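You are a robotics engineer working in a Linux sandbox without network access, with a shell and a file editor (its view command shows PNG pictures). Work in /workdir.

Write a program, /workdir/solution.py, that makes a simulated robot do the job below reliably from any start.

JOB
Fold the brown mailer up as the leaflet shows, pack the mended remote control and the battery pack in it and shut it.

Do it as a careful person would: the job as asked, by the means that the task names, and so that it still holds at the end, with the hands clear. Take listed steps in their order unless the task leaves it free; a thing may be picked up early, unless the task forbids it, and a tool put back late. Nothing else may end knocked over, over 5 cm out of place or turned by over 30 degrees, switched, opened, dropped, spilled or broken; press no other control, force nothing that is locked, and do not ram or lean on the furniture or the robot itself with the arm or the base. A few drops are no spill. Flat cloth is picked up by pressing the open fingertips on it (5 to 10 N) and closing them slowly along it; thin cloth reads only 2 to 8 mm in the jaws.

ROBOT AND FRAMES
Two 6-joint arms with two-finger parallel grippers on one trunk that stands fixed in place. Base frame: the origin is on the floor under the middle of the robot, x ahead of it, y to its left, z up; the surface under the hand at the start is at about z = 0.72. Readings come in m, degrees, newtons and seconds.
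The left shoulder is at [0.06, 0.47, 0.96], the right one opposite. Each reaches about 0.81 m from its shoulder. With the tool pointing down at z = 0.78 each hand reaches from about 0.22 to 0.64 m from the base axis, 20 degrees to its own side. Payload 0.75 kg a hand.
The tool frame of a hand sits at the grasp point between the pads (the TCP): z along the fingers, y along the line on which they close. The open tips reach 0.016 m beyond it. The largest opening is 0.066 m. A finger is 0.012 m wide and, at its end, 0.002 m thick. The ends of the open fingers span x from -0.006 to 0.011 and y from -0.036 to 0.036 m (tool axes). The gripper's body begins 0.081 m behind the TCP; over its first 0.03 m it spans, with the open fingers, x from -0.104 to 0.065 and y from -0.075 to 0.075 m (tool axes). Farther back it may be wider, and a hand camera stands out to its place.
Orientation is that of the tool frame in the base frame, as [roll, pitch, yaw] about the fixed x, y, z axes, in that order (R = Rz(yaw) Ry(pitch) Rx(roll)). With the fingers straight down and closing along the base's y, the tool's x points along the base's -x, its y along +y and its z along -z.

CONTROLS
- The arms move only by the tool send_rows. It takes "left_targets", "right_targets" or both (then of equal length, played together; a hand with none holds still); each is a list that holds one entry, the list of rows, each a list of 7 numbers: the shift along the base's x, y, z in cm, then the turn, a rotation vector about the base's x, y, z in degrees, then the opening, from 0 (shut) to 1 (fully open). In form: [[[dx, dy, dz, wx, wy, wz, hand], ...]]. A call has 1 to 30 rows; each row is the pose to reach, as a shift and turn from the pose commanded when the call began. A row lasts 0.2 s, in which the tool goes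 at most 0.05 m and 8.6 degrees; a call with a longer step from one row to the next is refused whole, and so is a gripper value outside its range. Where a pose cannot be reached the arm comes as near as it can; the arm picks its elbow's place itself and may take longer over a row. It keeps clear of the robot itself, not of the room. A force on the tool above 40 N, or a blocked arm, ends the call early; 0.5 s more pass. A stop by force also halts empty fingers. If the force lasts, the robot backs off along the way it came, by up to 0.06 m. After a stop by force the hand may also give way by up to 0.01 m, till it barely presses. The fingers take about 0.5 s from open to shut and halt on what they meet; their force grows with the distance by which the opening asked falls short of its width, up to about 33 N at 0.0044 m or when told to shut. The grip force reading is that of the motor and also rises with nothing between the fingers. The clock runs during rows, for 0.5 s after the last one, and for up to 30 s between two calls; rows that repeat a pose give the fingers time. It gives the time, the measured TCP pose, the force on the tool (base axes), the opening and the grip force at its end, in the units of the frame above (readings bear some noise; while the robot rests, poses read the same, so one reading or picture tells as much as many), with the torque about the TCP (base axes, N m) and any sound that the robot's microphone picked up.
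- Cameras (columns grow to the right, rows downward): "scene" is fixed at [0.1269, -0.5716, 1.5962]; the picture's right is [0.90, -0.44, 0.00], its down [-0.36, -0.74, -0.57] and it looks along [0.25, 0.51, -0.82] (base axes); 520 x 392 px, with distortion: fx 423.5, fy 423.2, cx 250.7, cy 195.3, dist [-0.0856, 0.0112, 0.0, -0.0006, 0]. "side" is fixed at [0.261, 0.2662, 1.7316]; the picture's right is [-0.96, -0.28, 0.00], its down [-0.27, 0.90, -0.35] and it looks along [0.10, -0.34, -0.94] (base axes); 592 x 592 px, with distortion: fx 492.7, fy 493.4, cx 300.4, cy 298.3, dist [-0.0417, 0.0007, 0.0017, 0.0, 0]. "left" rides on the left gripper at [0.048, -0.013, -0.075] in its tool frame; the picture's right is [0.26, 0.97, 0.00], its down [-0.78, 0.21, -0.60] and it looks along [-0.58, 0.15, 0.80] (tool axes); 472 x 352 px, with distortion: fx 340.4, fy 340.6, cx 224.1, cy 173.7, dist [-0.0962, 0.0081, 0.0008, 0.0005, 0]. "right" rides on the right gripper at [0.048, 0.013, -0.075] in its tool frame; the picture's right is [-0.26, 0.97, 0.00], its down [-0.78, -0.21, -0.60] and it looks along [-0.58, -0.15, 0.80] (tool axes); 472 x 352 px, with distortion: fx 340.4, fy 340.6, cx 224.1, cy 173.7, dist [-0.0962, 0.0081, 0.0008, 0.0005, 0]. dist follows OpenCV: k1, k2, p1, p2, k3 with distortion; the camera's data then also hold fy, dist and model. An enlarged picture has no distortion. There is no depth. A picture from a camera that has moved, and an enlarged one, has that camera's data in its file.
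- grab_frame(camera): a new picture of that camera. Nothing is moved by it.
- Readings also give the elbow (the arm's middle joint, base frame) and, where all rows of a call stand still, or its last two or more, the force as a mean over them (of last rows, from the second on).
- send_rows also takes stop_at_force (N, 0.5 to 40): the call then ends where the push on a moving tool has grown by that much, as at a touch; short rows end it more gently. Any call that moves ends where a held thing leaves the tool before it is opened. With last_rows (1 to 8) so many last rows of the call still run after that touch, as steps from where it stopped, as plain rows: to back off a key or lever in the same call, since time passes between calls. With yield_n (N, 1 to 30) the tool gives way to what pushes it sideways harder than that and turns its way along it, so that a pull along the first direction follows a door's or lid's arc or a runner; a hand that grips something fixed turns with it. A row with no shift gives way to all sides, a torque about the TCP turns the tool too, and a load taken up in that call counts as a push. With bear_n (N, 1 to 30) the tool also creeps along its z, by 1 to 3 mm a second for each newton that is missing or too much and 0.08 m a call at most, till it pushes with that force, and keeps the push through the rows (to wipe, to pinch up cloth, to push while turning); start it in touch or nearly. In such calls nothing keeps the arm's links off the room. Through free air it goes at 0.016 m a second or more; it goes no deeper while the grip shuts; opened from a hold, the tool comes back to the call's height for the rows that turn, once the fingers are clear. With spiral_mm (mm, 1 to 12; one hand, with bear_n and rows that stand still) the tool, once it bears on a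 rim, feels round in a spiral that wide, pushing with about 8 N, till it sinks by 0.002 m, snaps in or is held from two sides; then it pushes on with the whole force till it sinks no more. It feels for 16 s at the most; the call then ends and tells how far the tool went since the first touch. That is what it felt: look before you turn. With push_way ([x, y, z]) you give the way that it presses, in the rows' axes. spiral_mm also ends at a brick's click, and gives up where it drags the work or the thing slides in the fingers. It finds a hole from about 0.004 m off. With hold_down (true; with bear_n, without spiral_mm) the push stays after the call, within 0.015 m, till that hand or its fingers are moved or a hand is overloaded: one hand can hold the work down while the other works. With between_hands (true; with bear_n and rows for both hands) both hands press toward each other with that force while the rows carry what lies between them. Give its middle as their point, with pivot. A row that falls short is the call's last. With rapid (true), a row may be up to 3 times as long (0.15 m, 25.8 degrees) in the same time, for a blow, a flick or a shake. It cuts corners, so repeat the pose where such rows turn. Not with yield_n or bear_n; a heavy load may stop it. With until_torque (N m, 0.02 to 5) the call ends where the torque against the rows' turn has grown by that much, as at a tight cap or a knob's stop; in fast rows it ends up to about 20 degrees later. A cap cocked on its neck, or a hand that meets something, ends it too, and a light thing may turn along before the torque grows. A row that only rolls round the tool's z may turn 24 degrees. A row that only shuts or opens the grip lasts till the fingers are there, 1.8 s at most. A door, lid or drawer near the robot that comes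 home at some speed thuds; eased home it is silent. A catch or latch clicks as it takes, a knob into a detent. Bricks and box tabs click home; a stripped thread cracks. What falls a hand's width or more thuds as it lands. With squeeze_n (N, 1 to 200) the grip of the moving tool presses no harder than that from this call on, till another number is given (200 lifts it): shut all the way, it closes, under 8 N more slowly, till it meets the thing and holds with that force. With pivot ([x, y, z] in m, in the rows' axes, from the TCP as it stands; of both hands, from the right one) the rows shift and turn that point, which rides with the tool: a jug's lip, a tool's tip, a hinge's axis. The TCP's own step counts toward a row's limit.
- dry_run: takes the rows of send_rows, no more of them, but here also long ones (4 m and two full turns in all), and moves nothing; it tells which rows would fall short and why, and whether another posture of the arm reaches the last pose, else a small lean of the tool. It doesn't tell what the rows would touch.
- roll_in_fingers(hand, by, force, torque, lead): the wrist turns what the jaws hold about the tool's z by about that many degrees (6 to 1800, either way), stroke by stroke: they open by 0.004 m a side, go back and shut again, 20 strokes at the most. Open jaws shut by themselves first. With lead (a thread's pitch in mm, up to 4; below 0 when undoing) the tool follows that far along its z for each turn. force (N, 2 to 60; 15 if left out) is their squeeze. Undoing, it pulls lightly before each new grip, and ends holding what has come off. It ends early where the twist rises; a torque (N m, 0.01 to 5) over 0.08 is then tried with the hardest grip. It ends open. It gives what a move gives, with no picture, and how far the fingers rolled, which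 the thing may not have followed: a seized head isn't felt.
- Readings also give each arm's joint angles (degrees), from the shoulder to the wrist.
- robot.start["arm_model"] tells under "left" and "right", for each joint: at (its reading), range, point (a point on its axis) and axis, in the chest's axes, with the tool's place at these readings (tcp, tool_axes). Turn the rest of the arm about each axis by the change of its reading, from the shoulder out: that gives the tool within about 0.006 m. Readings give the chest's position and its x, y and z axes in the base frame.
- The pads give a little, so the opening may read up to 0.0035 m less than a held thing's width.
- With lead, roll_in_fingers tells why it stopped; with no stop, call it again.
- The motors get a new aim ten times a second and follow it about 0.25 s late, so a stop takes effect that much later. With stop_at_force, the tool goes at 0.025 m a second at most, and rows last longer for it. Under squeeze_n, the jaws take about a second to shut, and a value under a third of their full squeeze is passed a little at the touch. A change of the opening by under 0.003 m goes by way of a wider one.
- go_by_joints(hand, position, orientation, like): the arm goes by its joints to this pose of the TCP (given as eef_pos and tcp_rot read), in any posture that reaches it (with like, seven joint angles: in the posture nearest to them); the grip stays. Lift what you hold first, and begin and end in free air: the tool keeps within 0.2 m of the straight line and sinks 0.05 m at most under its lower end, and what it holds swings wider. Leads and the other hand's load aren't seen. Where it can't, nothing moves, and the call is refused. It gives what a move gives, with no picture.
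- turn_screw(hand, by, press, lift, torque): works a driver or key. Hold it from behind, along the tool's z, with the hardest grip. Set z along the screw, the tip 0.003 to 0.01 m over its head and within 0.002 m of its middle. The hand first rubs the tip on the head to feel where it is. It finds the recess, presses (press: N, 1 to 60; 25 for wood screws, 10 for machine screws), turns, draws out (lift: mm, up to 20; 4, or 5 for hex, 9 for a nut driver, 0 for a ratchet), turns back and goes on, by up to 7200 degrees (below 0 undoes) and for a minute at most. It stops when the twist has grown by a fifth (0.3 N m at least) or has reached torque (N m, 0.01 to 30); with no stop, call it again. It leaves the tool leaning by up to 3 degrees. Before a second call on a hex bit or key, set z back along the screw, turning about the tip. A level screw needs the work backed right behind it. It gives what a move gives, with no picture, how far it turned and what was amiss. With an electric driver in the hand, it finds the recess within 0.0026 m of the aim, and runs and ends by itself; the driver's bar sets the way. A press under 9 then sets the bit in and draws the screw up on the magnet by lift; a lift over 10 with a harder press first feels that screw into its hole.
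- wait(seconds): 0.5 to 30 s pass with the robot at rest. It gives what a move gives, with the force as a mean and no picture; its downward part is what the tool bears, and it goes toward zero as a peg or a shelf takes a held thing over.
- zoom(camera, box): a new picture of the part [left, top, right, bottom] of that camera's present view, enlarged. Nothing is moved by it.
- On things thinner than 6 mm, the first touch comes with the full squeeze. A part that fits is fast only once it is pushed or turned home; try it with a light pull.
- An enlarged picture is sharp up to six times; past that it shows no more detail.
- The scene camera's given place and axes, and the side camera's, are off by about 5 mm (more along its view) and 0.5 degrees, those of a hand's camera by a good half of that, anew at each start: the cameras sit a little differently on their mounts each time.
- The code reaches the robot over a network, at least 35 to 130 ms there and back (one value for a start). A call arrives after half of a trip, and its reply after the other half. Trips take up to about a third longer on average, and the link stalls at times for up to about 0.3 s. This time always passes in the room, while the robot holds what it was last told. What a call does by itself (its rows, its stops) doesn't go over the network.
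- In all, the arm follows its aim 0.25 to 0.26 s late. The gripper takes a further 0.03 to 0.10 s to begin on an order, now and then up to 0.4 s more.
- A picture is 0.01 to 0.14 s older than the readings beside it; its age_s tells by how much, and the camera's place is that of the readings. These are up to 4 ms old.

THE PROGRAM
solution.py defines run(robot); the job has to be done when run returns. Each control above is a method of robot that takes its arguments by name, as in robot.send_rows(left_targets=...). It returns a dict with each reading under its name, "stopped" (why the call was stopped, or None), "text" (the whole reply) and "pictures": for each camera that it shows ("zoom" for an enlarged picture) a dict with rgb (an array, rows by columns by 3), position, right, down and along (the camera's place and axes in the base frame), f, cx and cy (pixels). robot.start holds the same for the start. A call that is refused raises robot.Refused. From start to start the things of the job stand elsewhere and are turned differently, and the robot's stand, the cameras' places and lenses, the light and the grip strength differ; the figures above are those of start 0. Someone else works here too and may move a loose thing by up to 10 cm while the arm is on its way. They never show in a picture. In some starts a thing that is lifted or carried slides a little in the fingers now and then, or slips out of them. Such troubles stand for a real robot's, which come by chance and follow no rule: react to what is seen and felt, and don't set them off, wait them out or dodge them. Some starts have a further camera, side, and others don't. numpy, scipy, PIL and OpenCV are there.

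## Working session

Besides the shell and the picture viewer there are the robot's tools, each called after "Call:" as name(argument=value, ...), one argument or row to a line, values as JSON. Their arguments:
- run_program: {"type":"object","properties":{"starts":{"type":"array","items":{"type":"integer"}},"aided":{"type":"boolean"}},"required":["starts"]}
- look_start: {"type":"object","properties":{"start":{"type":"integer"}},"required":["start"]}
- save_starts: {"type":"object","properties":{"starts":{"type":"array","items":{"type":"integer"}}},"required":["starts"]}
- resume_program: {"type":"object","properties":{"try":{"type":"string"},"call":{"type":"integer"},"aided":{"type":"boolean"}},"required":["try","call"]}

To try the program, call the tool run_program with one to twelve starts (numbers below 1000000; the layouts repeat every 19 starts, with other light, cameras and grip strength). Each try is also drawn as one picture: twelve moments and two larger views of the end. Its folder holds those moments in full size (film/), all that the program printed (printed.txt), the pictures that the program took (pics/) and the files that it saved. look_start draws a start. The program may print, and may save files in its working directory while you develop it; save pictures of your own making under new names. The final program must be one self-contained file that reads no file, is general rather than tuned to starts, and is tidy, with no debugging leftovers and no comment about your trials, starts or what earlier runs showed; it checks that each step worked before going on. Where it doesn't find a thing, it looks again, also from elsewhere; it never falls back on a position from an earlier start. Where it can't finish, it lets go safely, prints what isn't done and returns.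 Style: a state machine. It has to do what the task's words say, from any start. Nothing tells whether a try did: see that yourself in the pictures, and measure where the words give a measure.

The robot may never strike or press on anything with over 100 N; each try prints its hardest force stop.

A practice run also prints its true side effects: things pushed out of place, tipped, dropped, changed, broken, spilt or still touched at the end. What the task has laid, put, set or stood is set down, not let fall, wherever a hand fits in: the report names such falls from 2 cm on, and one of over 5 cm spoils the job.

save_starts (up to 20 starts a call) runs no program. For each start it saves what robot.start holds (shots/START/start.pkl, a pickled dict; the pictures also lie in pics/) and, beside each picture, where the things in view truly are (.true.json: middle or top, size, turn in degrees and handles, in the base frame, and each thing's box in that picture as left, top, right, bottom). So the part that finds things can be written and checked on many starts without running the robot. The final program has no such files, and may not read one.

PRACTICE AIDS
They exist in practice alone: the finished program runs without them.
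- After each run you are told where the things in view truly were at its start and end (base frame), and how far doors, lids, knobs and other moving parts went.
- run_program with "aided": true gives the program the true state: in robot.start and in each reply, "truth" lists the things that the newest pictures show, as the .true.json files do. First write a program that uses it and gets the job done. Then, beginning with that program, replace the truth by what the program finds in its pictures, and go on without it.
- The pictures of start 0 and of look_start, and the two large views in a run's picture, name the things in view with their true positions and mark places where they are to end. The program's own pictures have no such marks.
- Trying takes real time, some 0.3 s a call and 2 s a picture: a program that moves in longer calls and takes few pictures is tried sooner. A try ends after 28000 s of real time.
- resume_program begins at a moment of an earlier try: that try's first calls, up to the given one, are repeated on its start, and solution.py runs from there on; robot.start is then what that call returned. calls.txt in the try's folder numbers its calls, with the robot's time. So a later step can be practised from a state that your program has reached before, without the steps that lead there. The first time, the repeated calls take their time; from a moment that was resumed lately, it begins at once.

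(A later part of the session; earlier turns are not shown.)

```bash
cd /workdir; cat src/e_hands.py
```

```text
# ---------------------------------------------------------------- what the hands do

BENCH = Place(350, 0, -90)
LOOKOUTS = {"left": (vec(240, -20, 290), stance(0, 88, 0)), "right": (vec(230, -80, 290), stance(-18, 86, 0))}
LOW_LOOKOUTS = {"left": (vec(240, 0, 110), stance(0, 66, 0)), "right": (vec(220, -60, 110), stance(-20, 66, 0))}
SURVEY = [((210, -90, 140), (50, 100, 90)), ((250, 90, 150), (-10, 20, -135)), ((140, -110, 220), (50, 20, 135)),
          ((230, -100, 220), (-20, 30, 90)), ((210, 20, 130), (30, 30, 45)), ((160, 80, 120), (-10, 110, -90)),
          ((130, -100, 220), (-40, 60, -90))]
VANTAGES = [(460, -340, 180), (430, -470, 160), (450, -210, 180), (560, -420, 165), (560, -270, 180), (470, -50, 185)]


class Hands:
    """The moves that fold the mailer. Each leaves the hands free and notes the angles that it should have made."""

    def __init__(self, robot):
        self.robot, self.body = robot, Body(robot)
        self.left, self.right = self.arms = self.body.left, self.body.right
        self.play, self.go = self.body.play, self.body.go
        self.mailer = Mailer(*BENCH.state)
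        self.last_seen, self.views = self.mailer.state.copy(), []

    def way(self, arm):
        return Stroke(arm, self.mailer)

    def other(self, arm):
        return self.left if arm is self.right else self.right

    def room(self, arm, point, axes):
        return arm.room(*self.way(arm).world(point, axes))

    def picture(self, arm=None):
        """A new picture from a hand's camera, or from the scene camera."""
        camera = arm.name if arm else "scene"
        return View(self.robot.grab_frame(camera=camera)["pictures"][camera], arm)

    def stand_back(self, *arms, lookouts=LOOKOUTS):
        self.play(*[Stroke(arm, BENCH).fly(*lookouts[arm.name], 1).stay(2) for arm in arms])
        for arm in arms:
            self.body.regain(arm)

    def look(self, *creases, arm=None, lookouts=LOOKOUTS):
        """See where the mailer is and how it is folded; the named creases may have changed much."""
        arms = [arm] if arm else self.arms
        self.stand_back(*arms, lookouts=lookouts)
        views = [self.picture(arm) for arm in arms]
        expected = self.mailer.state.copy()
        if not measure(self.mailer, views, creases, self.last_seen):
            views.append(self.picture())
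            self.mailer.state = expected.copy()
            search(self.mailer, views, grid(range(250, 501, 40), range(-200, 201, 40)), range(-170, 0, 20))
            if not measure(self.mailer, views, NAMES[1:], self.last_seen):
                self.mailer.state = expected
                raise Trouble("the mailer is not seen clearly")
        self.last_seen, self.views = self.mailer.state.copy(), views[:2]

    def survey(self):
        """Find the flat blank, and calibrate both arms by pictures of it from many sides."""
        self.stand_back(*self.arms)
        scene = self.picture()
        search(self.mailer, [scene], grid(range(240, 441, 50), range(-150, 301, 50)), range(-180, 180, 20))
        views = [self.picture(arm) for arm in self.arms]
        for point, angles in SURVEY:
            self.play(*[Stroke(arm, BENCH).fly(vec(*point), stance(*angles)).stay(2) for arm in self.arms])
            views += [self.picture(arm) for arm in self.arms]
        spread = np.r_[15, 15, 2, [0.01] * (len(NAMES) - 1)]
        fit(self.mailer, views, spread, (0.3, 0.001), (45, 35, 25, 15, 8, 4, 2, 2), self.arms)
        return views

    def hold(self, arm, point, axes, press, grip=0, meanwhile=()):
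        """Press the mailer down with the fingertips."""
        point = point + heel(axes) + CARD * Z
        self.go(self.way(arm).fly(point + 80 * Z, axes, grip).move(point + 8 * Z), *meanwhile, within=0.003)
        self.play(self.way(arm).move(point, step=4).move(push=-press * Z))

    def hold_side(self, arm, meanwhile=()):
        self.hold(arm, vec(154, 0, 0), stance(0, 46, 0), 18, 1, meanwhile)

    def hold_top(self, arm, meanwhile=()):
        """Press on the top of a locked side wall, clear of the lid."""
        point = vec(93, -22, 69.3)
        self.go(self.way(arm).fly(point + vec(45, 0, 45), stance(0, 30, 0), 0.7).move(point + 8 * Z), *meanwhile)
        self.play(self.way(arm).move(point, step=4).move(push=-14 * Z))

    def lifting(self, arm):
        return self.way(arm).ease().shift(0, 0, 6).shift(20, 0, 80)

    def leaving(self, arm):
        return self.way(arm).ease().shift(2, 0, 6).shift(70, 0, 60)

    def clamp(self, arm, x, press):
        """Hold the tray by its front wall. The hand comes from the front, and so stays under a folded tuck flap."""
        point = on_wall(-1, self.mailer["front"] + 2, x, 46, 0)
        self.go(self.way(arm).fly(point + vec(45, -30, 70), stance(0, 58, 0), 0.45).move(point + vec(20, -22, 34))
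                .move(point + vec(13, 0, 27)).stay().move(point))
        self.play(self.way(arm).move(grip=0).stay(2).move(push=-press * Z), squeeze_n=200)

    def unclamp(self, arm):
        self.play(self.way(arm).ease().shift(0, 0, 1, grip=0.5).stay(2).shift(12, 0, 27).shift(8, -22, 8)
                  .shift(15, -8, 30).shift(60, 0, 15))

    def slide(self, goal, side):
        """Drag the mailer to a place and turn, with a fingertip on each side wall."""
        way, (point, axes, press), flat = goal - self.mailer.state[:3], side, side is FLAT_SIDE
        sledge, out = Place(*self.mailer.state[:3] + Z * way[2] / 2 * flat), -unit(press)
        self.go(*[Stroke(arm, sledge).fly(point + 25 * out + 30 * Z, axes, 0).move(point + 8 * out) for arm in self.arms],
                within=0.002)
        strokes = [Stroke(arm, sledge).move(point, step=4).move(push=press).stay(2) for arm in self.arms]
        count = int(max(np.linalg.norm(way[:2]) / 10, abs(way[2]) / 3)) + 1
        for _ in range(count):
            sledge.state += way / count
            for stroke in strokes:
                stroke.move(point, axes, push=press + (2.8 if flat else 0.4) * unit(point - stroke.point))
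            in_step(*strokes)
        self.play(*[stroke.stay(2).ease().shift(*6 * out).shift(40, 0, 60) for stroke in strokes])
        self.mailer.state[:3] = goal

    def tow(self, goal):
        """Draw the tray to a place and turn by its front wall."""
        axes = stance(0, 58, 0)
        arm = max(self.arms, key=lambda arm: self.room(arm, on_wall(-1, 88, 20, 46, 0), axes))
        self.clamp(arm, 20, 1)
        stroke, way = self.way(arm), goal - self.mailer.state[:3]
        point, count = stroke.point, int(max(np.linalg.norm(way[:2]) / 10, abs(way[2]) / 3)) + 1
        for _ in range(count):
            self.mailer.state[:3] += way / count
            stroke.move(point, axes)
        self.play(stroke.stay(2))
        self.body.settle(arm, within=0.002)
        self.unclamp(arm)

    def nip(self, arm, pinch, tilt, press=24, meanwhile=()):
        """Set a pinch on the card and close it; tell the width that it holds."""
        point, axes = pinch.pose(tilt, 0, 66)
        self.go(self.way(arm).fly(point + 40 * Z, axes, 1).move(point + 7 * Z), *meanwhile, within=0.0007)
        self.play(self.way(arm).move(point, step=4).move(push=-press * Z))
        self.play(self.way(arm).move(*pinch.pose(tilt, 0, 62), 60 / 66).stay()
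                  .move(*pinch.pose(tilt, 0, 60), 45 / 66).stay(2), squeeze_n=14)
        return arm.opening * 1000

    def unnip(self, arm, pinch, tilt, angle, width):
        point, axes = pinch.pose(tilt, angle, width)
        across = axes[:, 1] * np.sign(axes[:, 1] @ pinch.across)
        stroke = self.way(arm).move(point - across * (33 - arm.opening * 500), axes, 1, -4 * Z).stay().ease()
        stroke.shift(*(10 * Z - 3 * pinch.across)).shift(*(50 * Z - 10 * pinch.across - 10 * X * pinch.askew))
        self.play(stroke, squeeze_n=200)

    def pinch_up(self, arm, pinch, tilt, top, squeezes):
        """Break a crease of the flat card, so that a finger fits under the panel beyond it."""
        width = self.nip(arm, pinch, tilt)
        if width < 54:
            return self.unnip(arm, pinch, tilt, 0, width)
        for angles, squeeze in zip(((1.5, 3.5, 6, 9, 14, 20, 26), np.linspace(32, top, 4)), squeezes):
            stroke = self.way(arm)
            for angle in angles:
                stroke.move(*pinch.pose(tilt, angle, width), degrees=8)
            self.play(stroke, squeeze_n=squeeze)
        self.unnip(arm, pinch, tilt, top, width)

    def raise_back(self, tilt):
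        """The left hand lifts the back a little; the right slips astride the flap and swings lid and back wall up."""
        left, right = self.arms
        point, axes, grip = lid_fork(5.5)
        ready = self.way(right).fly(point + vec(45, 0, 50), axes, grip).move(point + 34 * X)
        width = self.nip(left, BACK_PINCH, tilt, 22, [ready])
        lift = self.way(left)
        for angle in (2, 5, 8, 11):
            lift.move(*BACK_PINCH.pose(tilt, angle, width))
        under = self.way(right).stay(5).move(point, step=17)
        self.play(lift, under.move(*lid_fork(9), degrees=10).move(*lid_fork(13), degrees=10), squeeze_n=13)
        self.unnip(left, BACK_PINCH, tilt, 11, width)
        self.hold(left, vec(-25, -14, -3), stance(10, 48, -90), 17)
        stroke = self.way(right)
        for angle in range(16, 101, 6):
            stroke.move(*lid_fork(angle), 1.5 * bending(angle, -10, 95) * wall_normal(1, angle), degrees=12)
        for angle in (90, 80, 70, 61, 52, 44):
            stroke.move(*lid_fork(angle), 1.2 * bending(angle, 44, 100) * wall_normal(1, angle), degrees=15)
        self.play(stroke.shift(50, 0, 0, grip=0.6).shift(40, -10, 10))
        self.play(self.lifting(left).shift(130, 0, 20))
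        self.mailer["back"], self.mailer["lid"] = 37, 3

    def fold_front(self):
        """Fold the front wall far over and keep it there a while, so that it springs back to upright."""
        left, right = self.arms
        start = max(10, self.mailer["front"])

        def bend(stroke, angles, rest, full):
            for angle in angles:
                s, c = sincos(angle)
                stroke.move(*front_fork(angle), 5.5 * bending(angle, rest, full) * wall_normal(-1, angle)
                            + 3 * max(0, c) * vec(0, c, -s))
            return stroke

        point, axes, grip = front_fork(start)
        point = np.maximum(point - 6 * Y, vec(-np.inf, -np.inf, 8))
        holder = stance(15, 58, 30)
        self.hold(left, vec(22, 0 if start < 40 else 28, 0), holder, 16, 0,
                  [self.way(right).fly(point + vec(60, 0, 60), axes, grip)])
        self.go(self.way(right).move(point), within=0.0015)
        stroke = self.way(right).move(*front_fork(start), 3 * Y)
        if start < 40:
            bend(stroke, np.linspace(start + 5, 100, 12), start, 45)
            self.play(bend(stroke, (85, 70, 55), 48, 100).move(front_fork(48)[0] - 4 * Y, push=0 * Z))
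            aside = vec(18, 28, 5.5)
            self.play(self.way(left).ease().shift(0, 0, 8).move(aside + 8 * Z).stay()
                      .move(aside, step=4).move(push=-15 * Z))
            stroke, start = self.way(right), 48
        self.play(bend(stroke, np.linspace(start, 150, 13), start, 100).move(push=vec(0, 2.9, -9.6)).stay(2))
        self.body.wait(9)
        stroke = bend(self.way(right), np.linspace(144, 90, 6), 88, 150)
        self.play(stroke.shift(0, -10, 0, push=0 * Z).shift(20, 0, 50).shift(80, 0, 30))
        self.play(self.lifting(left).move(vec(156, 0, 120)))
        self.mailer["front"] = 86

    def fold_back(self):
        """Swing the lid far over and keep it there a while, so that the back wall springs back to upright."""
        left, right = self.arms
        start = self.mailer["back"] + 0.6 * self.mailer["lid"]
        point, axes, _ = lid_fork(start)
        point = point - 4 * wall_normal(1, start)
        self.hold_side(left, [self.way(right).fly(vec(220, 100, 190), axes, 0.6)])
        self.go(self.way(right).move(point + 45 * X), within=0.0015)
        swing = self.way(right).move(point, step=15)
        for angle in np.linspace(start + 8, 155, 15):
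            swing.move(*lid_fork(angle), 1.7 * bending(angle, start, 110) * wall_normal(1, angle), degrees=15)
        self.play(swing)
        self.body.wait(14)
        swing = self.way(right)
        for angle in np.linspace(146, 90, 8):
            swing.move(*lid_fork(angle), 1.3 * bending(angle, 88, 150) * wall_normal(1, angle), degrees=15)
        self.play(swing.shift(50, 0, 0, grip=0.8).shift(70, 0, 0))
        self.play(self.lifting(left))
        self.mailer["back"], self.mailer["lid"] = 86, 6

    def overbend(self, arm, touch, push, start, top, seconds=7):
        """Push a flap far round, keep it there, and let it come back to a right angle."""
        stroke = self.way(arm)
        for angle in np.linspace(start, top, int((top - start) / 8) + 2):
            stroke.move(*touch(angle), push(angle, start), degrees=15)
        self.play(stroke)
        self.body.wait(seconds)
        stroke = self.way(arm)
        for angle in np.linspace(top - 12, 76, 6):
            stroke.move(*touch(angle), push(angle, 86), degrees=15)
        self.play(stroke.shift(35, 0, 15))

    def fold_ear(self, arm, end):
        ear = ("back ear" if end > 0 else "front ear", -arm.side)
        start = np.clip(self.mailer[ear] - 6, -20, 68)
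        point, axes, _ = ear_touch(end, start - 10)
        self.go(self.way(arm).fly(point + vec(50, 5 * end, 45), axes, 0).move(point + vec(25, 0, 4)).move(point),
                within=0.002)
        self.overbend(arm, partial(ear_touch, end), partial(ear_push, end), start, 147 + 2 * end)
        self.mailer[ear] = 88

    def right_front(self, arm):
        """Push the front wall just past upright, so that it rests nearer to it."""
        def astride(angle, width):
            s, c = sincos(angle)
            return on_wall(-1, angle, 25, 49, 1.5) + Y * (width / 2 - max(0, 12 * c / s)), stance(0, 58, 0), width / 66

        start = min(self.mailer["front"], 84)
        point, axes, grip = astride(start - 8, 44)
        self.go(self.way(arm).fly(point + vec(30, 0, 70), axes, grip).move(point), within=0.002)
        stroke = self.way(arm)
        for angle in np.linspace(start, 95, 6):
            stroke.move(*astride(angle, 30), 2 * Y)
        self.play(stroke.stay(12).move(*astride(75, 36), 0 * Z).shift(25, 0, 60).move(vec(170, -10, 110)))
        self.mailer["front"] = 85

    def right_back(self, arm):
        """Push the back wall just past upright."""
        start = min(self.mailer["back"], 84)
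        point, behind = on_wall(1, start - 6, 78, 42, 8), vec(200, 110, 75)
        self.go(self.way(arm).fly(behind, stance(26, 30, -80), 0).move(point + vec(50, 22, 15)).move(point),
                within=0.002)
        stroke = self.way(arm)
        for angle in np.linspace(start, 96, 4):
            stroke.move(on_wall(1, angle, 78, 42, 6), push=-2 * Y)
        self.play(stroke.stay(12).move(point, push=0 * Z).move(point + vec(50, 22, 15)).move(behind))
        self.mailer["back"] = 85

    def raise_side(self, arm):
        """Push a side wall up and over from beneath its rim."""
        x, z = SIDE_RAISE[0][:2]
        self.go(self.way(arm).fly(vec(x + 24, -6, z + 50), stance(-9, 52, 0), 0).move(vec(x + 14, -6, z + 1)))
        stroke = self.way(arm)
        for x, z, push_x, push_z in SIDE_RAISE:
            stroke.move(vec(x, -6, z), push=vec(push_x, 0, push_z), step=10)
        self.play(stroke)
        self.body.wait(4)
        self.play(self.way(arm).move(vec(72, -6, 88), push=0 * Z).move(vec(110, -6, 96)).move(vec(175, -6, 100)))
        self.mailer["outer", -arm.side] = self.mailer["top", -arm.side] = 50

    def roll_side(self, arm):
        """Roll the inner wall over the ears and down between the jaws, and press its tabs home."""
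        clicks = self.body.clicks
        sprung = sum(self.mailer[crease, -arm.side] for crease in SIDE_CREASES) > 130
        table = SIDE_REROLL if sprung else SIDE_ROLL
        point, axes, *_ = side_roll(table, 0)
        self.go(self.way(arm).fly(point + 40 * X, axes, 1))
        for first in (0, 0.5):
            stroke = self.way(arm)
            for share in np.linspace(first, first + 0.5, 21):
                stroke.move(*side_roll(table, share), step=14)
            self.play(stroke)
        self.play(self.way(arm).shift(0, 0, -0.5, grip=0).stay(3))
        point, axes, *_ = side_roll(table, 1)
        for squeeze, lean, push in SIDE_ROCKING:
            self.play(self.way(arm).move(point - 1.5 * Z, turn(Y, -lean) @ axes, push=-push * Z, degrees=4).stay(4),
                      squeeze_n=squeeze)
            if self.body.clicks >= clicks + 2:
                break
        self.play(self.way(arm).move(point - 4 * X, axes, 0.33, 0 * Z).stay().shift(-4, 0, 55, grip=0.5)
                  .shift(50, 0, 30), squeeze_n=200)
        for crease, angle in zip(SIDE_CREASES, (90, 81, 98)):
            self.mailer[crease, -arm.side] = angle

    def press_side(self, arm):
        """Press on the top of a side wall whose tabs have not gone home."""
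        self.hold(arm, vec(92, -18, 62), turn(X, 10) @ stance(0, 82, 0), 18)
        self.body.wait(1)
        self.play(self.lifting(arm))

    def inside(self, item):
        return (np.abs(self.mailer.within(item.solid() / 1000))[:, :2] < (95, 64)).all()

    def find(self, item):
        """Look for an item from above, from one place after another."""
        for place in VANTAGES:
            self.play(Stroke(self.right, Place(*place)).fly(vec(20, 0, 285), stance(0, 60, 180), 1).stay(2))
            if spot(item, [self.picture(self.right)]) > (0.6 if self.inside(item) else 0.85):
                return
        raise Trouble("the %s is not seen" % item.name)

    def face(self, packing):
        """Of an item's two ends, count that one as its head from which the hand reaches it well."""
        item, choices = packing.item, []
        usual = near_turn(item.state[2], packing.yaw)
        for item.state[2], enough in ((usual, 8), (usual + 180, 4)):
            rooms = [self.right.room(*Stroke(self.right, item).world(point, packing.axes))
                     for point in (packing.point, packing.lookout)]
            choices.append((min(enough, *rooms), item.state[2]))
        item.state[2] = max(choices)[1]

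    def pick(self, packing):
        """Look at an item closely and take it; tell whether it is in the hand."""
        arm, item, point = self.right, packing.item, packing.point
        for _ in range(3):
            self.face(packing)
            expected = item.state.copy()
            self.play(Stroke(arm, item).fly(packing.lookout, packing.axes, 1).stay(2))
            if spot(item, [self.picture(arm)]) < 0.85:
                return False
            item.state[2] = near_turn(item.state[2], expected[2])
            if np.abs(item.state - expected).max() < 15:
                break
        self.go(Stroke(arm, item).move(point + (item.size[2] + 10) * Z, packing.axes))
        views, expected = [self.picture(arm)], item.state.copy()
        climb(item, views, (0, 1, 2), (4, 2))
        still_there = item.showing(views, 0.3) > 0.7 and np.abs(item.state - expected).max() < 9
        item.state = expected
        if still_there:
            self.play(Stroke(arm, item).move(point, step=5).stay(), stop_at_force=12)
            self.play(Stroke(arm, item).move(grip=0).stay(2), squeeze_n=20)
            if abs(arm.opening * 1000 + 1 - item.size[packing.across]) < 4:
                return True
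        self.play(Stroke(arm, item).shift(0, 0, 1, grip=1).stay(2).shift(0, 0, 100), squeeze_n=200)
        return False

    def put(self, packing):
        """Carry what the right hand holds into the tray, low all the way, and set it down."""
        arm, width = self.right, self.right.opening * 1000
        point, axes, above = packing.point + packing.goal + 3.5 * Z, packing.axes, packing.above
        self.body.carrying = True
        y = (point + above)[1] + 4
        beside = self.way(arm).shift(0, 0, 30, step=12).fly(vec(310, y, 40), axes).move(vec(245, y, 40))
        self.go(beside.move(vec(190, y, 88)).move(point + above + vec(0, -8, 10)).move(point + above))
        if abs(arm.opening * 1000 - width) > 4:
            raise Slip("the %s has left the hand" % packing.item.name)
        self.play(self.way(arm).move(point + 0.15 * above, step=10).move(point, step=3).move(push=-2 * Z))
        self.body.carrying = False
        self.play(self.way(arm).shift(0, 0, 0.5, grip=min(1, (width + 7) / 66), push=0 * Z).stay(2)
                  .move(point + above, step=12).shift(0, -15, 30).move(vec(170, -40, 150)), squeeze_n=200)
        packing.item.state[:] = *(self.mailer.origin * 1000 + self.mailer.axes @ packing.goal)[:2], self.mailer.state[2]

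    def fold_flap(self, arm):
        """Take the tuck flap between the fingers and roll it over."""
        back, start = self.mailer["back"] + 0.65 * self.mailer["lid"], self.mailer["flap"]
        point, axes, grip = flap_fork(back, start, 0, 44)
        self.go(self.way(arm).fly(point + 90 * X, axes, grip).move(point))
        stroke = self.way(arm).move(*flap_fork(back, start, 8, 10)).move(*flap_fork(back, start, 24, 10), degrees=8)
        for angle in np.linspace(start + 8, 114, 14):
            stroke.move(*flap_fork(back, angle, 26, 10), degrees=9)
        self.play(stroke.stay(8))
        stroke = self.way(arm)
        for angle, lead, width in ((112, 22, 16), (100, 14, 22), (85, 7, 26), (70, 0, 30), (58, 0, 34)):
            stroke.move(*flap_fork(back, angle, lead, width), degrees=12)
        self.play(stroke.shift(70, 0, 0).shift(50, -10, 0))
        self.mailer["flap"] = 58

    def fold_wing(self, arm):
        """Push a lid wing in."""
        wing = ("wing", -arm.side)
        start = np.clip(self.mailer[wing] - 5, -40, 15)
        touch = partial(wing_touch, self.mailer["back"], self.mailer["lid"])
        point, axes, _ = touch(start - 12)
        self.go(self.way(arm).fly(point + vec(65, 12, 10), axes, 0).move(point), within=0.002)
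        self.overbend(arm, touch, wing_push, start, 136, 2)
        self.mailer[wing], self.mailer["lid"] = 72, 1

    def pinch_wing(self, arm):
        """Pinch a lid wing against the lid, so that it springs back to a little more than a right angle."""
        touch = partial(wing_pinch, self.mailer["lid"])
        point, axes, grip = touch(52)
        self.go(self.way(arm).fly(point + vec(45, -10, 5), axes, grip).move(point), within=0.002)
        self.overbend(arm, touch, wing_squeeze, 70, 158)
        self.play(self.way(arm).move(vec(210, 20, 160)))
        self.mailer["wing", -arm.side] = 93

    def lower_lid(self, arm, back, start, flap):
        """Curl the flap and bring it down behind the front wall; tell whether the lid came down freely."""
        stroke, curled, push = self.way(arm), max(36, start + 3), vec(0, 2.6, -3.2)
        for share in np.linspace(0, 1, 16):
            lid, curl = start + (curled - start) * share, np.interp(share, [0.2, 1], [flap, 118])
            stroke.move(*lid_span(np.interp(share, [0, 0.3], [back, 88]), lid, curl),
                        min(1, 3 * share) * (push - vec(0, 3.5, 2) * (1 - share)), degrees=8)
        self.play(stroke)
        for lids in np.linspace(curled, 70, 12).reshape(3, -1):
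            push[1] = np.clip(push[1] - 0.15 * (stroke.miss[1] + 2), 0, 5)
            stroke = self.way(arm)
            for lid in lids:
                stroke.move(*lid_span(88, lid, np.interp(lid, [62, 70], [118, 113])), push, degrees=8)
            self.play(stroke)
            if stroke.miss[2] > 9:
                return False
        stroke = self.way(arm)
        for lid, width in ((71, 38), (73, 50), (75, 66), (78, 66)):
            stroke.move(*lid_span(88, lid, width=width), -4 * Z, degrees=8)
        self.play(stroke)
        return stroke.miss[2] < 9

    def shut_lid(self):
        """Bring the lid down with one finger while the other tucks the flap in, and press it home."""
        holder, arm = self.arms if self.mailer.state[2] > BENCH.state[2] else self.arms[::-1]
        back, start, flap = (self.mailer[crease] for crease in ("back", "lid", "flap"))
        point, axes, _ = lid_span(back, start, flap)
        point = point - 12 * wall_normal(1, back + start + flap / 2)
        self.hold_top(holder, [self.way(arm).fly(point + vec(145, 12, 10), axes, 1)])
        self.go(self.way(arm).move(point), within=0.0015)
        if not self.lower_lid(arm, back, start, flap):
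            self.play(self.way(arm).shift(6, 0, 14, push=0 * Z).shift(10, 0, 12, grip=1).shift(30, 10, 40).shift(90, 0, 20))
            self.mailer["back"], self.mailer["lid"], self.mailer["flap"] = 90, 30, 70
            return self.play(self.leaving(holder))
        self.play(self.leaving(holder))
        stroke = self.way(arm)
        for lid in np.linspace(81, 91, 4):
            stroke.move(*lid_span(89, lid), -np.interp(lid, [76, 90], [5, 10]) * Z)
        self.play(stroke.stay(2).move(push=-13 * Z).stay(2))
        self.body.wait(8)
        self.play(self.way(arm).ease().shift(10, -8, 25).shift(80, 0, 60))
        for crease in ("back", "lid", "flap", ("wing", 1), ("wing", -1)):
            self.mailer[crease] = 90

    def set_down(self):
        """Lower what the right hand still carries until it rests on something."""
        way, self.body.carrying = Way(self.right), False
        if self.right.opening > 0.01:
            with suppress(Trouble):
                self.play(way.by((TABLE + 0.008 - way.tip[2]) * Z, step=0.005), stop_at_force=12)

    def let_go(self):
        """Loosen both hands and draw them back the way the fingers point."""
        if self.body.carrying:
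            self.set_down()
        for arm in self.arms:
            way = Way(arm).to(push=np.zeros(3)).by(0.001 * Z, grip=min(1, arm.opening / FULL_OPENING + 0.25)).stay(2)
            if way.tip[2] < TABLE + 0.27:
                way.by(-0.06 * way.R[:, 2]).by(vec(0, 0.04 * arm.side, 0.04))
            self.play(way, squeeze_n=200)
```

```bash
cd /workdir; cat src/f_job.py src/z_run.py; cat dev/mk2.py; cat dev/h.py
```

```text
# ---------------------------------------------------------------- the job

FLAT_PLACE, WORK_PLACE, TRAY_PLACE = vec(315, 0, -90), vec(381, 0, -90), vec(366, 0, -90)
PINCH_TILTS = (-2.5, -3.2, -2.0)
LID_FLAPS = [("wing", 1), ("wing", -1), "flap"]


class Job(Hands):
    """A state machine: each state does one thing, looks at the result and names the next state."""

    def __init__(self, robot):
        super().__init__(robot)
        self.attempts, self.tabs = Counter(), Counter()
        self.doubtful_wings = set()
        self.strict = False     # after a mishap the mailer is brought to its place more exactly
        self.unpacked = [
            Packing(Item("remote control", "dark", 128, 42, 16), 0, stance(0, 76, 180), 1,
                    vec(0, -10, 0), vec(0, -24, 68)),
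            Packing(Item("battery pack", "yellow", 56, 34, 16), 90, turn(X, 25) @ stance(0, 90, -90), 0,
                    vec(0, 33, 0), vec(0, -35, 70))]

    def attempt(self, what, limit=4):
        """Count an attempt and tell its number, from 0; give up after the limit."""
        self.attempts[what] += 1
        if self.attempts[what] > limit:
            raise GiveUp("could not " + what)
        return self.attempts[what] - 1

    def tilt(self, what):
        return PINCH_TILTS[self.attempt(what, 6) % len(PINCH_TILTS)]

    def off(self, place, distance, degrees):
        away = self.mailer.state[:3] - place
        return np.linalg.norm(away[:2]) > distance or abs(away[2]) > degrees

    def bring_to(self, place, distance=12, degrees=4):
        if self.strict:
            distance, degrees = 6, 2.5
        while self.off(place, distance, degrees):
            self.attempt("slide the mailer into place", 18)
            sides = [self.mailer["outer", side] for side in (1, -1)]
            if max(sides) < 12:
                self.slide(place, FLAT_SIDE)
            elif min(sides) > 80 and all(self.room(arm, *LOCKED_SIDE[:2]) > 8 for arm in self.arms):
                self.slide(place, LOCKED_SIDE)
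            else:
                self.tow(place)
            self.look()
        self.strict = False

    def begin(self):
        self.attempt("find the flat mailer", 3)
        self.survey()
        self.look()
        return "side creases"

    def side_creases(self):
        self.bring_to(FLAT_PLACE, 8, 3)
        arms = [arm for arm in (self.right, self.left)
                if self.mailer["top", -arm.side] + self.mailer["inner", -arm.side] < 7.5]
        if not arms:
            return "lid up"
        self.pinch_up(arms[0], SIDE_PINCH, self.tilt("lift the %s side" % arms[0].name), 50, (13, 12))
        self.mailer["top", -arms[0].side] = 12
        self.look(("top", -arms[0].side))
        return "side creases"

    def lid_up(self):
        if self.mailer["back"] > 28:
            return "front wall"
        self.bring_to(FLAT_PLACE, 8, 3)
        self.raise_back(self.tilt("lift the lid off the table"))
        self.look("back", "lid")
        return "lid up"

    def front_wall(self):
        if self.mailer["front"] > 78:
            return "back wall"
        self.bring_to(WORK_PLACE, 9, 3)
        if self.mailer["front"] < 8.5:
            self.pinch_up(self.right, FRONT_PINCH, self.tilt("lift the front wall"), 46, (10, 8))
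            self.mailer["front"] = 13
        else:
            self.attempt("fold the front wall up")
            self.fold_front()
        self.look("front", ("front ear", 1), ("front ear", -1))
        return "front wall"

    def back_wall(self):
        if self.mailer["back"] > 79:
            return "ears"
        self.bring_to(WORK_PLACE, 9, 3)
        self.attempt("fold the back wall up")
        self.fold_back()
        self.look("back", "lid", ("back ear", 1), ("back ear", -1))
        return "back wall"

    def ears(self):
        for arm in (self.right, self.left):
            step = "fold the %s ears in" % arm.name
            least = 83.5 if self.attempts[step] < 2 else 76
            ends = [end for end, name in ((1, "back ear"), (-1, "front ear")) if self.mailer[name, -arm.side] < least]
            if ends:
                self.bring_to(WORK_PLACE)
                self.attempt(step)
                self.hold_side(self.other(arm))
                for end in ends:
                    self.fold_ear(arm, end)
                self.play(self.lifting(self.other(arm)))
                self.look("front", "back", ("back ear", -arm.side), ("front ear", -arm.side))
                return "ears"
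        return "walls upright"

    def walls_upright(self):
        leaning = [wall for wall, least in (("front", 83.5), ("back", 82)) if self.mailer[wall] < least]
        if not leaning or self.attempt("set the walls upright", 99) >= 2:
            return "side walls"
        self.bring_to(WORK_PLACE)
        self.hold_side(self.right)
        if "front" in leaning:
            self.right_front(self.left)
        if "back" in leaning:
            self.right_back(self.left)
        self.play(self.lifting(self.right))
        self.look("front", "back")
        return "walls upright"

    def side_walls(self):
        for arm in (self.right, self.left):
            creases = [(name, -arm.side) for name in SIDE_CREASES]
            if self.mailer[creases[0]] > 80:
                if self.tabs[arm.name] >= 2 or self.attempt("press the %s tabs home" % arm.name, 99) >= 2:
                    continue
                clicks = self.body.clicks
                self.press_side(arm)
            else:
                self.bring_to(TRAY_PLACE, 25, 7)
                self.attempt("lock the %s side wall" % arm.name)
                self.clamp(self.other(arm), 45, 10)
                if self.mailer[creases[0]] < 30:
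                    self.raise_side(arm)
                    self.look(*creases, arm=arm)
                clicks = self.body.clicks
                if self.mailer[creases[0]] >= 30:
                    self.roll_side(arm)
                self.unclamp(self.other(arm))
            self.tabs[arm.name] += self.body.clicks - clicks
            self.look(*creases)
            return "side walls"
        return "pack"

    def pack(self):
        if not self.unpacked:
            return "lid flaps"
        packing = self.unpacked[0]
        item = packing.item
        self.attempt("pack the " + item.name, 7)
        self.bring_to(TRAY_PLACE, 15, 6)
        self.find(item)
        packed = self.inside(item)
        if not packed and self.pick(packing):
            self.put(packing)
            self.look(*LID_FLAPS)
            climb(item, self.views, (0, 1, 2), (8, 4, 2))
            packed = item.showing(self.views, 0.4) > 0.45 and self.inside(item)
        if packed:
            self.unpacked.pop(0)
        return "pack"

    def lid_flaps(self):
        for arm in self.arms:
            holder, upright = self.other(arm), self.mailer["lid"] < 18
            wing = upright and self.mailer["wing", -arm.side] < 66
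            flap = upright and arm is self.right and self.mailer["flap"] < 40
            if not (flap or upright and self.mailer["wing", -arm.side] < 87 or arm in self.doubtful_wings):
                continue
            self.bring_to(TRAY_PLACE, 17, 7)
            self.attempt("fold the lid's flaps with the %s hand" % arm.name, 5)
            if flap or wing:
                self.clamp(holder, -45, 14)
                if flap:
                    self.fold_flap(arm)
                if wing:
                    self.fold_wing(arm)
                self.pinch_wing(arm)
                self.unclamp(holder)
            else:
                self.hold_top(holder)
                self.pinch_wing(arm)
                self.play(self.leaving(holder))
            self.doubtful_wings.discard(arm)
            self.look("back", "lid", *LID_FLAPS)
            return "lid flaps"
        return "shut"

    def shut(self):
        if self.mailer["lid"] > 84:
            return None
        self.bring_to(TRAY_PLACE, 13, 6)
        attempt = self.attempt("shut the lid", 5)
        self.shut_lid()
        self.look("lid", *LID_FLAPS, lookouts=LOW_LOOKOUTS)
        if self.mailer["lid"] > 42 or attempt % 2 == 0:
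            return "shut"
        self.doubtful_wings = set(self.arms)
        return "lid flaps"

    def recover(self):
        self.attempt("go on after mishaps", 8)
        self.body.carrying, self.strict = False, True
        self.let_go()
        self.look(*NAMES[1:])

    def run(self, state="begin"):
        upset = False
        try:
            while state:
                try:
                    if upset:
                        self.recover()
                    upset = False
                    state = getattr(self, state.replace(" ", "_"))()
                except (Trouble, self.robot.Refused) as trouble:
                    print("%s: %s" % (state, trouble))
                    upset = True
            print("The mailer is folded, packed and shut.")
        except GiveUp as reason:
            print("Not done: %s; the steps from '%s' on are left." % (reason, state))


def run(robot):
    Job(robot).run()
import sys,glob,base64,pickle,re
# mk2.py [TRUST=1] [STOP_AT='x'] [NOTES=[..]] [FROM='run/mark'] [EXTRA='file']
o=dict(TRUST=0,STOP_AT=None,NOTES=[],FROM=None,EXTRA=None)
for a in sys.argv[1:]: k,v=a.split('=',1); o[k]=v.split(',') if k=='NOTES' else int(v) if k=='TRUST' else v
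src=''.join(open(f).read() for f in sorted(glob.glob('/workdir/src/[a-y]_*.py'))); st=''
if o['FROM']:
    r,st,k=o['FROM'].split('/'); D='/workdir/runs/%03d_start%s'%(int(r),st); raw=open(D+'/mark%02d.pkl'%int(k),'rb').read(); st=base64.b64encode(raw).decode(); S=pickle.loads(raw)
    print(D.split('/')[-1],S['state'],'clock',S['clock'],[l.strip()[:40] for l in open(D+'/calls.txt') if l.split()[0].isdigit() and abs(int(l.split()[0])-S['calls'])<=1],'call',S['calls'])
s=src+'\nSTATE=%r\n'%st+''.join('%s=%r\n'%(k,o[k]) for k in ('TRUST','STOP_AT','NOTES'))+open('/workdir/dev/h.py').read()+(open(o['EXTRA']).read() if o['EXTRA'] else '')
compile(s,'solution.py','exec'); open('/workdir/solution.py','w').write(s)

# ======== development harness
import pickle, time, base64, traceback, zlib
from PIL import Image
np.set_printoptions(precision=1,suppress=True,linewidth=170)
_print=print
def print(*a,**k):
    with open('log.txt','a') as f: _print(*a,file=f,**k)
TN={'front':'front wall','back':'back wall','lid':'lid','flap':'tuck flap'}
for s_,n_ in ((1,'right'),(-1,'left')):
    for a_,b_ in (('front ear','front ear'),('back ear','back ear'),('wing','lid wing'),('outer','outer wall'),('top','wall top'),('inner','inner wall')): TN[a_,s_]=n_+' '+b_
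def short(n): return n if isinstance(n,str) else ('R' if n[1]>0 else 'L')+''.join(w[0] for w in n[0].split())
class D: T={}; fresh=set(); gauge=np.zeros(3); calls=0; k=0; job=None; marks=0; pics={}; cpu=0
def upd(r):
    for t in r.get('truth',[]) or []: n=t['name'].replace('brown mailer ',''); D.T[n]=t; D.fresh.add(n)
def to_mine(x,y,yaw):
    p=turn(Z,D.gauge[2])[:2,:2]@[x-330,y]+[330,0]+D.gauge[:2]; return np.r_[p,yaw+D.gauge[2]]
def truth(like):
    m=Mailer(0,0,0); m.state[3:]=like[3:]; known=np.zeros(len(like),bool); known[:3]=True
    for k,n in TN.items():
        if n in D.fresh: m[k]=D.T[n]['now']; known[figure(k)]=True
    Rb=turn(Z,D.T['brown mailer']['yaw'])
    for k,c,sg in (('front','front ear',1),('back','back ear',-1),('lid','wing',-1)):
        v=[q*np.array(D.T[TN[c,q]]['axis'])@Rb for q in (1,-1) if TN[c,q] in D.fresh]
        if v and not known[figure(k)] and (k!='lid' or known[figure('back')]):
            v=np.mean(v,0); m[k]=(np.degrees(np.arctan2(sg*v[2],-v[1]))+90)%360-90-(m['back'] if k=='lid' else 0); known[figure(k)]=True
    F=m.frames(); A=[[0,0]]; B=[D.T['brown mailer']['centre'][:2]]
    for k,n in TN.items():
        i=q=NAMES.index(k); ok=True
        while q: ok&=known[q+2]; q=PARENT[q]
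        if not ok or n not in D.fresh or not isinstance(k,str) and k[0] not in('outer','top','inner'): continue
        A.append((F[0][i]@HINGE[i]+F[1][i])[:2]); B.append(D.T[n]['pivot'][:2])
        P=OUTLINES[i]; c=np.r_[(P.min(0)+P.max(0))/2,1.5]
        if k in('front','back','lid') or k[0] in('outer','top'): A.append((F[0][i]@c+F[1][i])[:2]); B.append(D.T[n]['centre'][:2])
    A=np.array(A);B=np.array(B)*1000; a=A-A.mean(0); b=B-B.mean(0); y0=np.radians(D.T['brown mailer']['yaw'])
    yaw=np.arctan2((a[:,0]*b[:,1]-a[:,1]*b[:,0]).sum()+1000*np.sin(y0),(a*b).sum()+1000*np.cos(y0))
    m.state[:3]=to_mine(*(B.mean(0)-rot_z(yaw)[:2,:2]@A.mean(0)),np.degrees(yaw)); return m.state,known
class Spy:
    def __init__(s,r):
        s.r=r; s.start=dict(r.start); s.Refused=r.Refused; upd(r.start)
        if STATE: s.start['pictures']={n:dict(right=X,down=Y,along=Z,position=X) for n in HANDS}
    def __getattr__(s,n):
        def f(**k):
            D.calls+=1
            if n not in('grab_frame','zoom'): D.fresh=set()
            r=getattr(s.r,n)(**k); upd(r)
            if r.get('stopped'): print('   STOP',r['stopped'][:75])
            for line in r.get('text','').split('\n'):
                if any(w in line.lower() for w in ('click','thud','sound','crack','heard','short','reach')): print('   TEXT',line[:200])
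            return r
        return f
_init=View.__init__
def init(s,p,arm=None):
    _init(s,p,arm); s.raw=(p,pickle.loads(pickle.dumps(arm.__dict__)) if arm else None)
View.__init__=init
def dump(kind,views,**more):
    D.k+=1; name='%s%02d'%(kind,D.k)
    raws=[(dict(p,rgb=cv2.imencode('.png',p['rgb'])[1].tobytes()),a) for p,a in (v.raw for v in views)]
    pickle.dump(dict(views=raws,T=D.T,fresh=D.fresh,gauge=D.gauge,**more),open(name+'.pkl','wb')); return name
def show(st,known=None,ref=None,lim=3):
    return ' '.join('%s=%.0f'%(short(n),st[figure(n)]) for n in NAMES[1:] if (known is None or known[figure(n)]) and abs(st[figure(n)]-(0 if ref is None else ref[figure(n)]))>=lim)
_measure=measure
def measure(m,views,creases,earlier):
    before=m.state.copy(); t0=time.process_time(); ok=_measure(m,views,creases,earlier); got=m.state.copy(); cpu=time.process_time()-t0
    if 'brown mailer' not in D.T:
        name=dump('look',views,before=before,creases=creases,got=got,earlier=earlier); print(name,'%.0fs'%D.job.body.reply['clock'],ok,got[:3],show(got,ref=D.last,lim=2.5)); D.last=got; return ok
    tr,known=truth(got); name=dump('look',views,before=before,creases=creases,truth=tr,known=known,got=got,earlier=earlier)
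    want=np.array([n in creases and len(creases)<8 for n in NAMES[1:]]); e=got-tr
    print(name,'%.0fs'%D.job.body.reply['clock'],tr[:3],show(tr,known,np.where(np.r_[0,0,0,want],-999,D.last),2.5),'| err',e[:3],show(e,known,lim=3.5),'q%.2f'%m.q[1],'' if ok else 'NOT OK')
    D.last=np.where(known,tr,D.last)
    if TRUST: m.state[:]=np.where(known,tr,before); return True
    return ok
D.last=np.zeros(19)
_spot=spot
def spot(it,views):
    ok=_spot(it,views); t=[x for n,x in D.T.items() if it.name in n]
    if not t: print(dump('item',views,item=it.name),ok,it.state); return ok
    t=t[0]; tr=to_mine(*np.array(t['centre'][:2])*1000,t['yaw']+90*(it.colour=='dark')); e=it.state-tr; e[2]=(e[2]+90)%180-90
    print(dump('item',views,item=it.name,truth=tr),it.name[:6],'%.2f'%ok,tr,'z',t['centre'][2],'err',e,it.size[2],np.array(it.q)*100)
    if TRUST: it.state[:]=tr; return 1
    return ok
_showing=Item.showing
def showing(it,views,least=0.75):
    r=_showing(it,views,least)
    if least<0.5: print(dump('item',views,item=it.name),'local %.2f'%r,it.state,np.array(it.q)*100)
    return r
Item.showing=showing
_survey=Hands.survey
def survey(s):
    views=_survey(s)
    if 'brown mailer' in D.T:
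        tr=truth(s.mailer.state)[0]; D.gauge=np.r_[0,0,s.mailer.state[2]-tr[2]]; D.gauge[:2]=s.mailer.state[:2]-to_mine(*tr[:3])[:2]
    print(dump('survey',views,got=s.mailer.state),'gauge',D.gauge,[np.degrees(a.offsets) for a in s.arms]); return views
Hands.survey=survey
def mark(job,state):
    D.marks+=1; S=dict(arms={a.name:a.__dict__ for a in job.arms},mailer=job.mailer.state,attempts=job.attempts,tabs=job.tabs,unpacked=len(job.unpacked),state=state,gauge=D.gauge,last=D.last,clock=job.body.reply['clock'],calls=D.calls)
    pickle.dump(S,open('mark%02d.pkl'%D.marks,'wb')); print('-- m%d %s (call %d)'%(D.marks,state,D.calls)) if state!=D.state else None; D.state=state
    if state==STOP_AT: raise SystemExit
D.state=None
for n_ in 'begin side_creases lid_up front_wall back_wall ears walls_upright side_walls pack lid_flaps shut'.split():
    def w_(s,f=getattr(Job,n_),n=n_): mark(s,n); return f(s)
    setattr(Job,n_,w_)
def note(job,arm,tag=''):
    w=job.way(arm); tr,known=truth(job.mailer.state); F=w.frame
    print('    ',tag,arm.name[0],'miss',arm.miss()@F*1000,'F',arm.force@F,'op %.1f'%(arm.opening*1000),'box',tr[:3]-job.mailer.state[:3],show(tr,known,job.mailer.state,4))
_play=Body.play
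def play(s,*ways,**o):
    _play(s,*ways,**o); st=[f for f in traceback.extract_stack() if f.name in NOTES]
    if st and 'brown mailer' in D.T and not any(f.name in('settle','go','stand_back','resume') for f in traceback.extract_stack()): note(D.job,ways[0].arm,'%s:%d'%(st[-1].name,st[-1].lineno))
Body.play=play
def setup(robot):
    job=D.job=Job(Spy(robot)); state='begin'
    if STATE:
        S=pickle.loads(base64.b64decode(STATE))
        for a in job.arms: a.__dict__.update(S['arms'][a.name])
        job.mailer.state[:]=S['mailer']; job.last_seen=job.mailer.state.copy(); job.tabs=S.get('tabs',Counter(left=2,right=2)); job.attempts=S['attempts']; job.unpacked=job.unpacked[2-S['unpacked']:]; state=S['state']; D.gauge=S['gauge']; D.last=S['last']; D.calls=S['calls']
    return job,state
def run(robot):
    job,state=setup(robot)
    try: job.run(state)
    except SystemExit: pass
    except Exception: print(traceback.format_exc())
    _print(open('log.txt').read().strip().split('\n')[-1][:200])
def adopt(robot,state,**angles):
    job,_=setup(robot); job.attempts=Counter(); job.tabs=Counter()
    for a in job.arms:
        a.read(robot.start); a.goal=a.q.copy(); a.push=np.zeros(3); a.trim=np.zeros(6); a.lost=True; a.grip=min(1,a.opening/0.066)
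    for a in job.arms: job.body.regain(a)
    job.stand_back(*job.arms); [job.picture(a) for a in (None,*job.arms)]
    job.mailer.state[:]=truth(job.mailer.state)[0]; job.last_seen=job.mailer.state.copy(); job.look(); return job
def fin(f):
    def run(robot):
        try: f(robot)
        except SystemExit: pass
        except Exception: print(traceback.format_exc())
        _print(open('log.txt').read())
    return run
```

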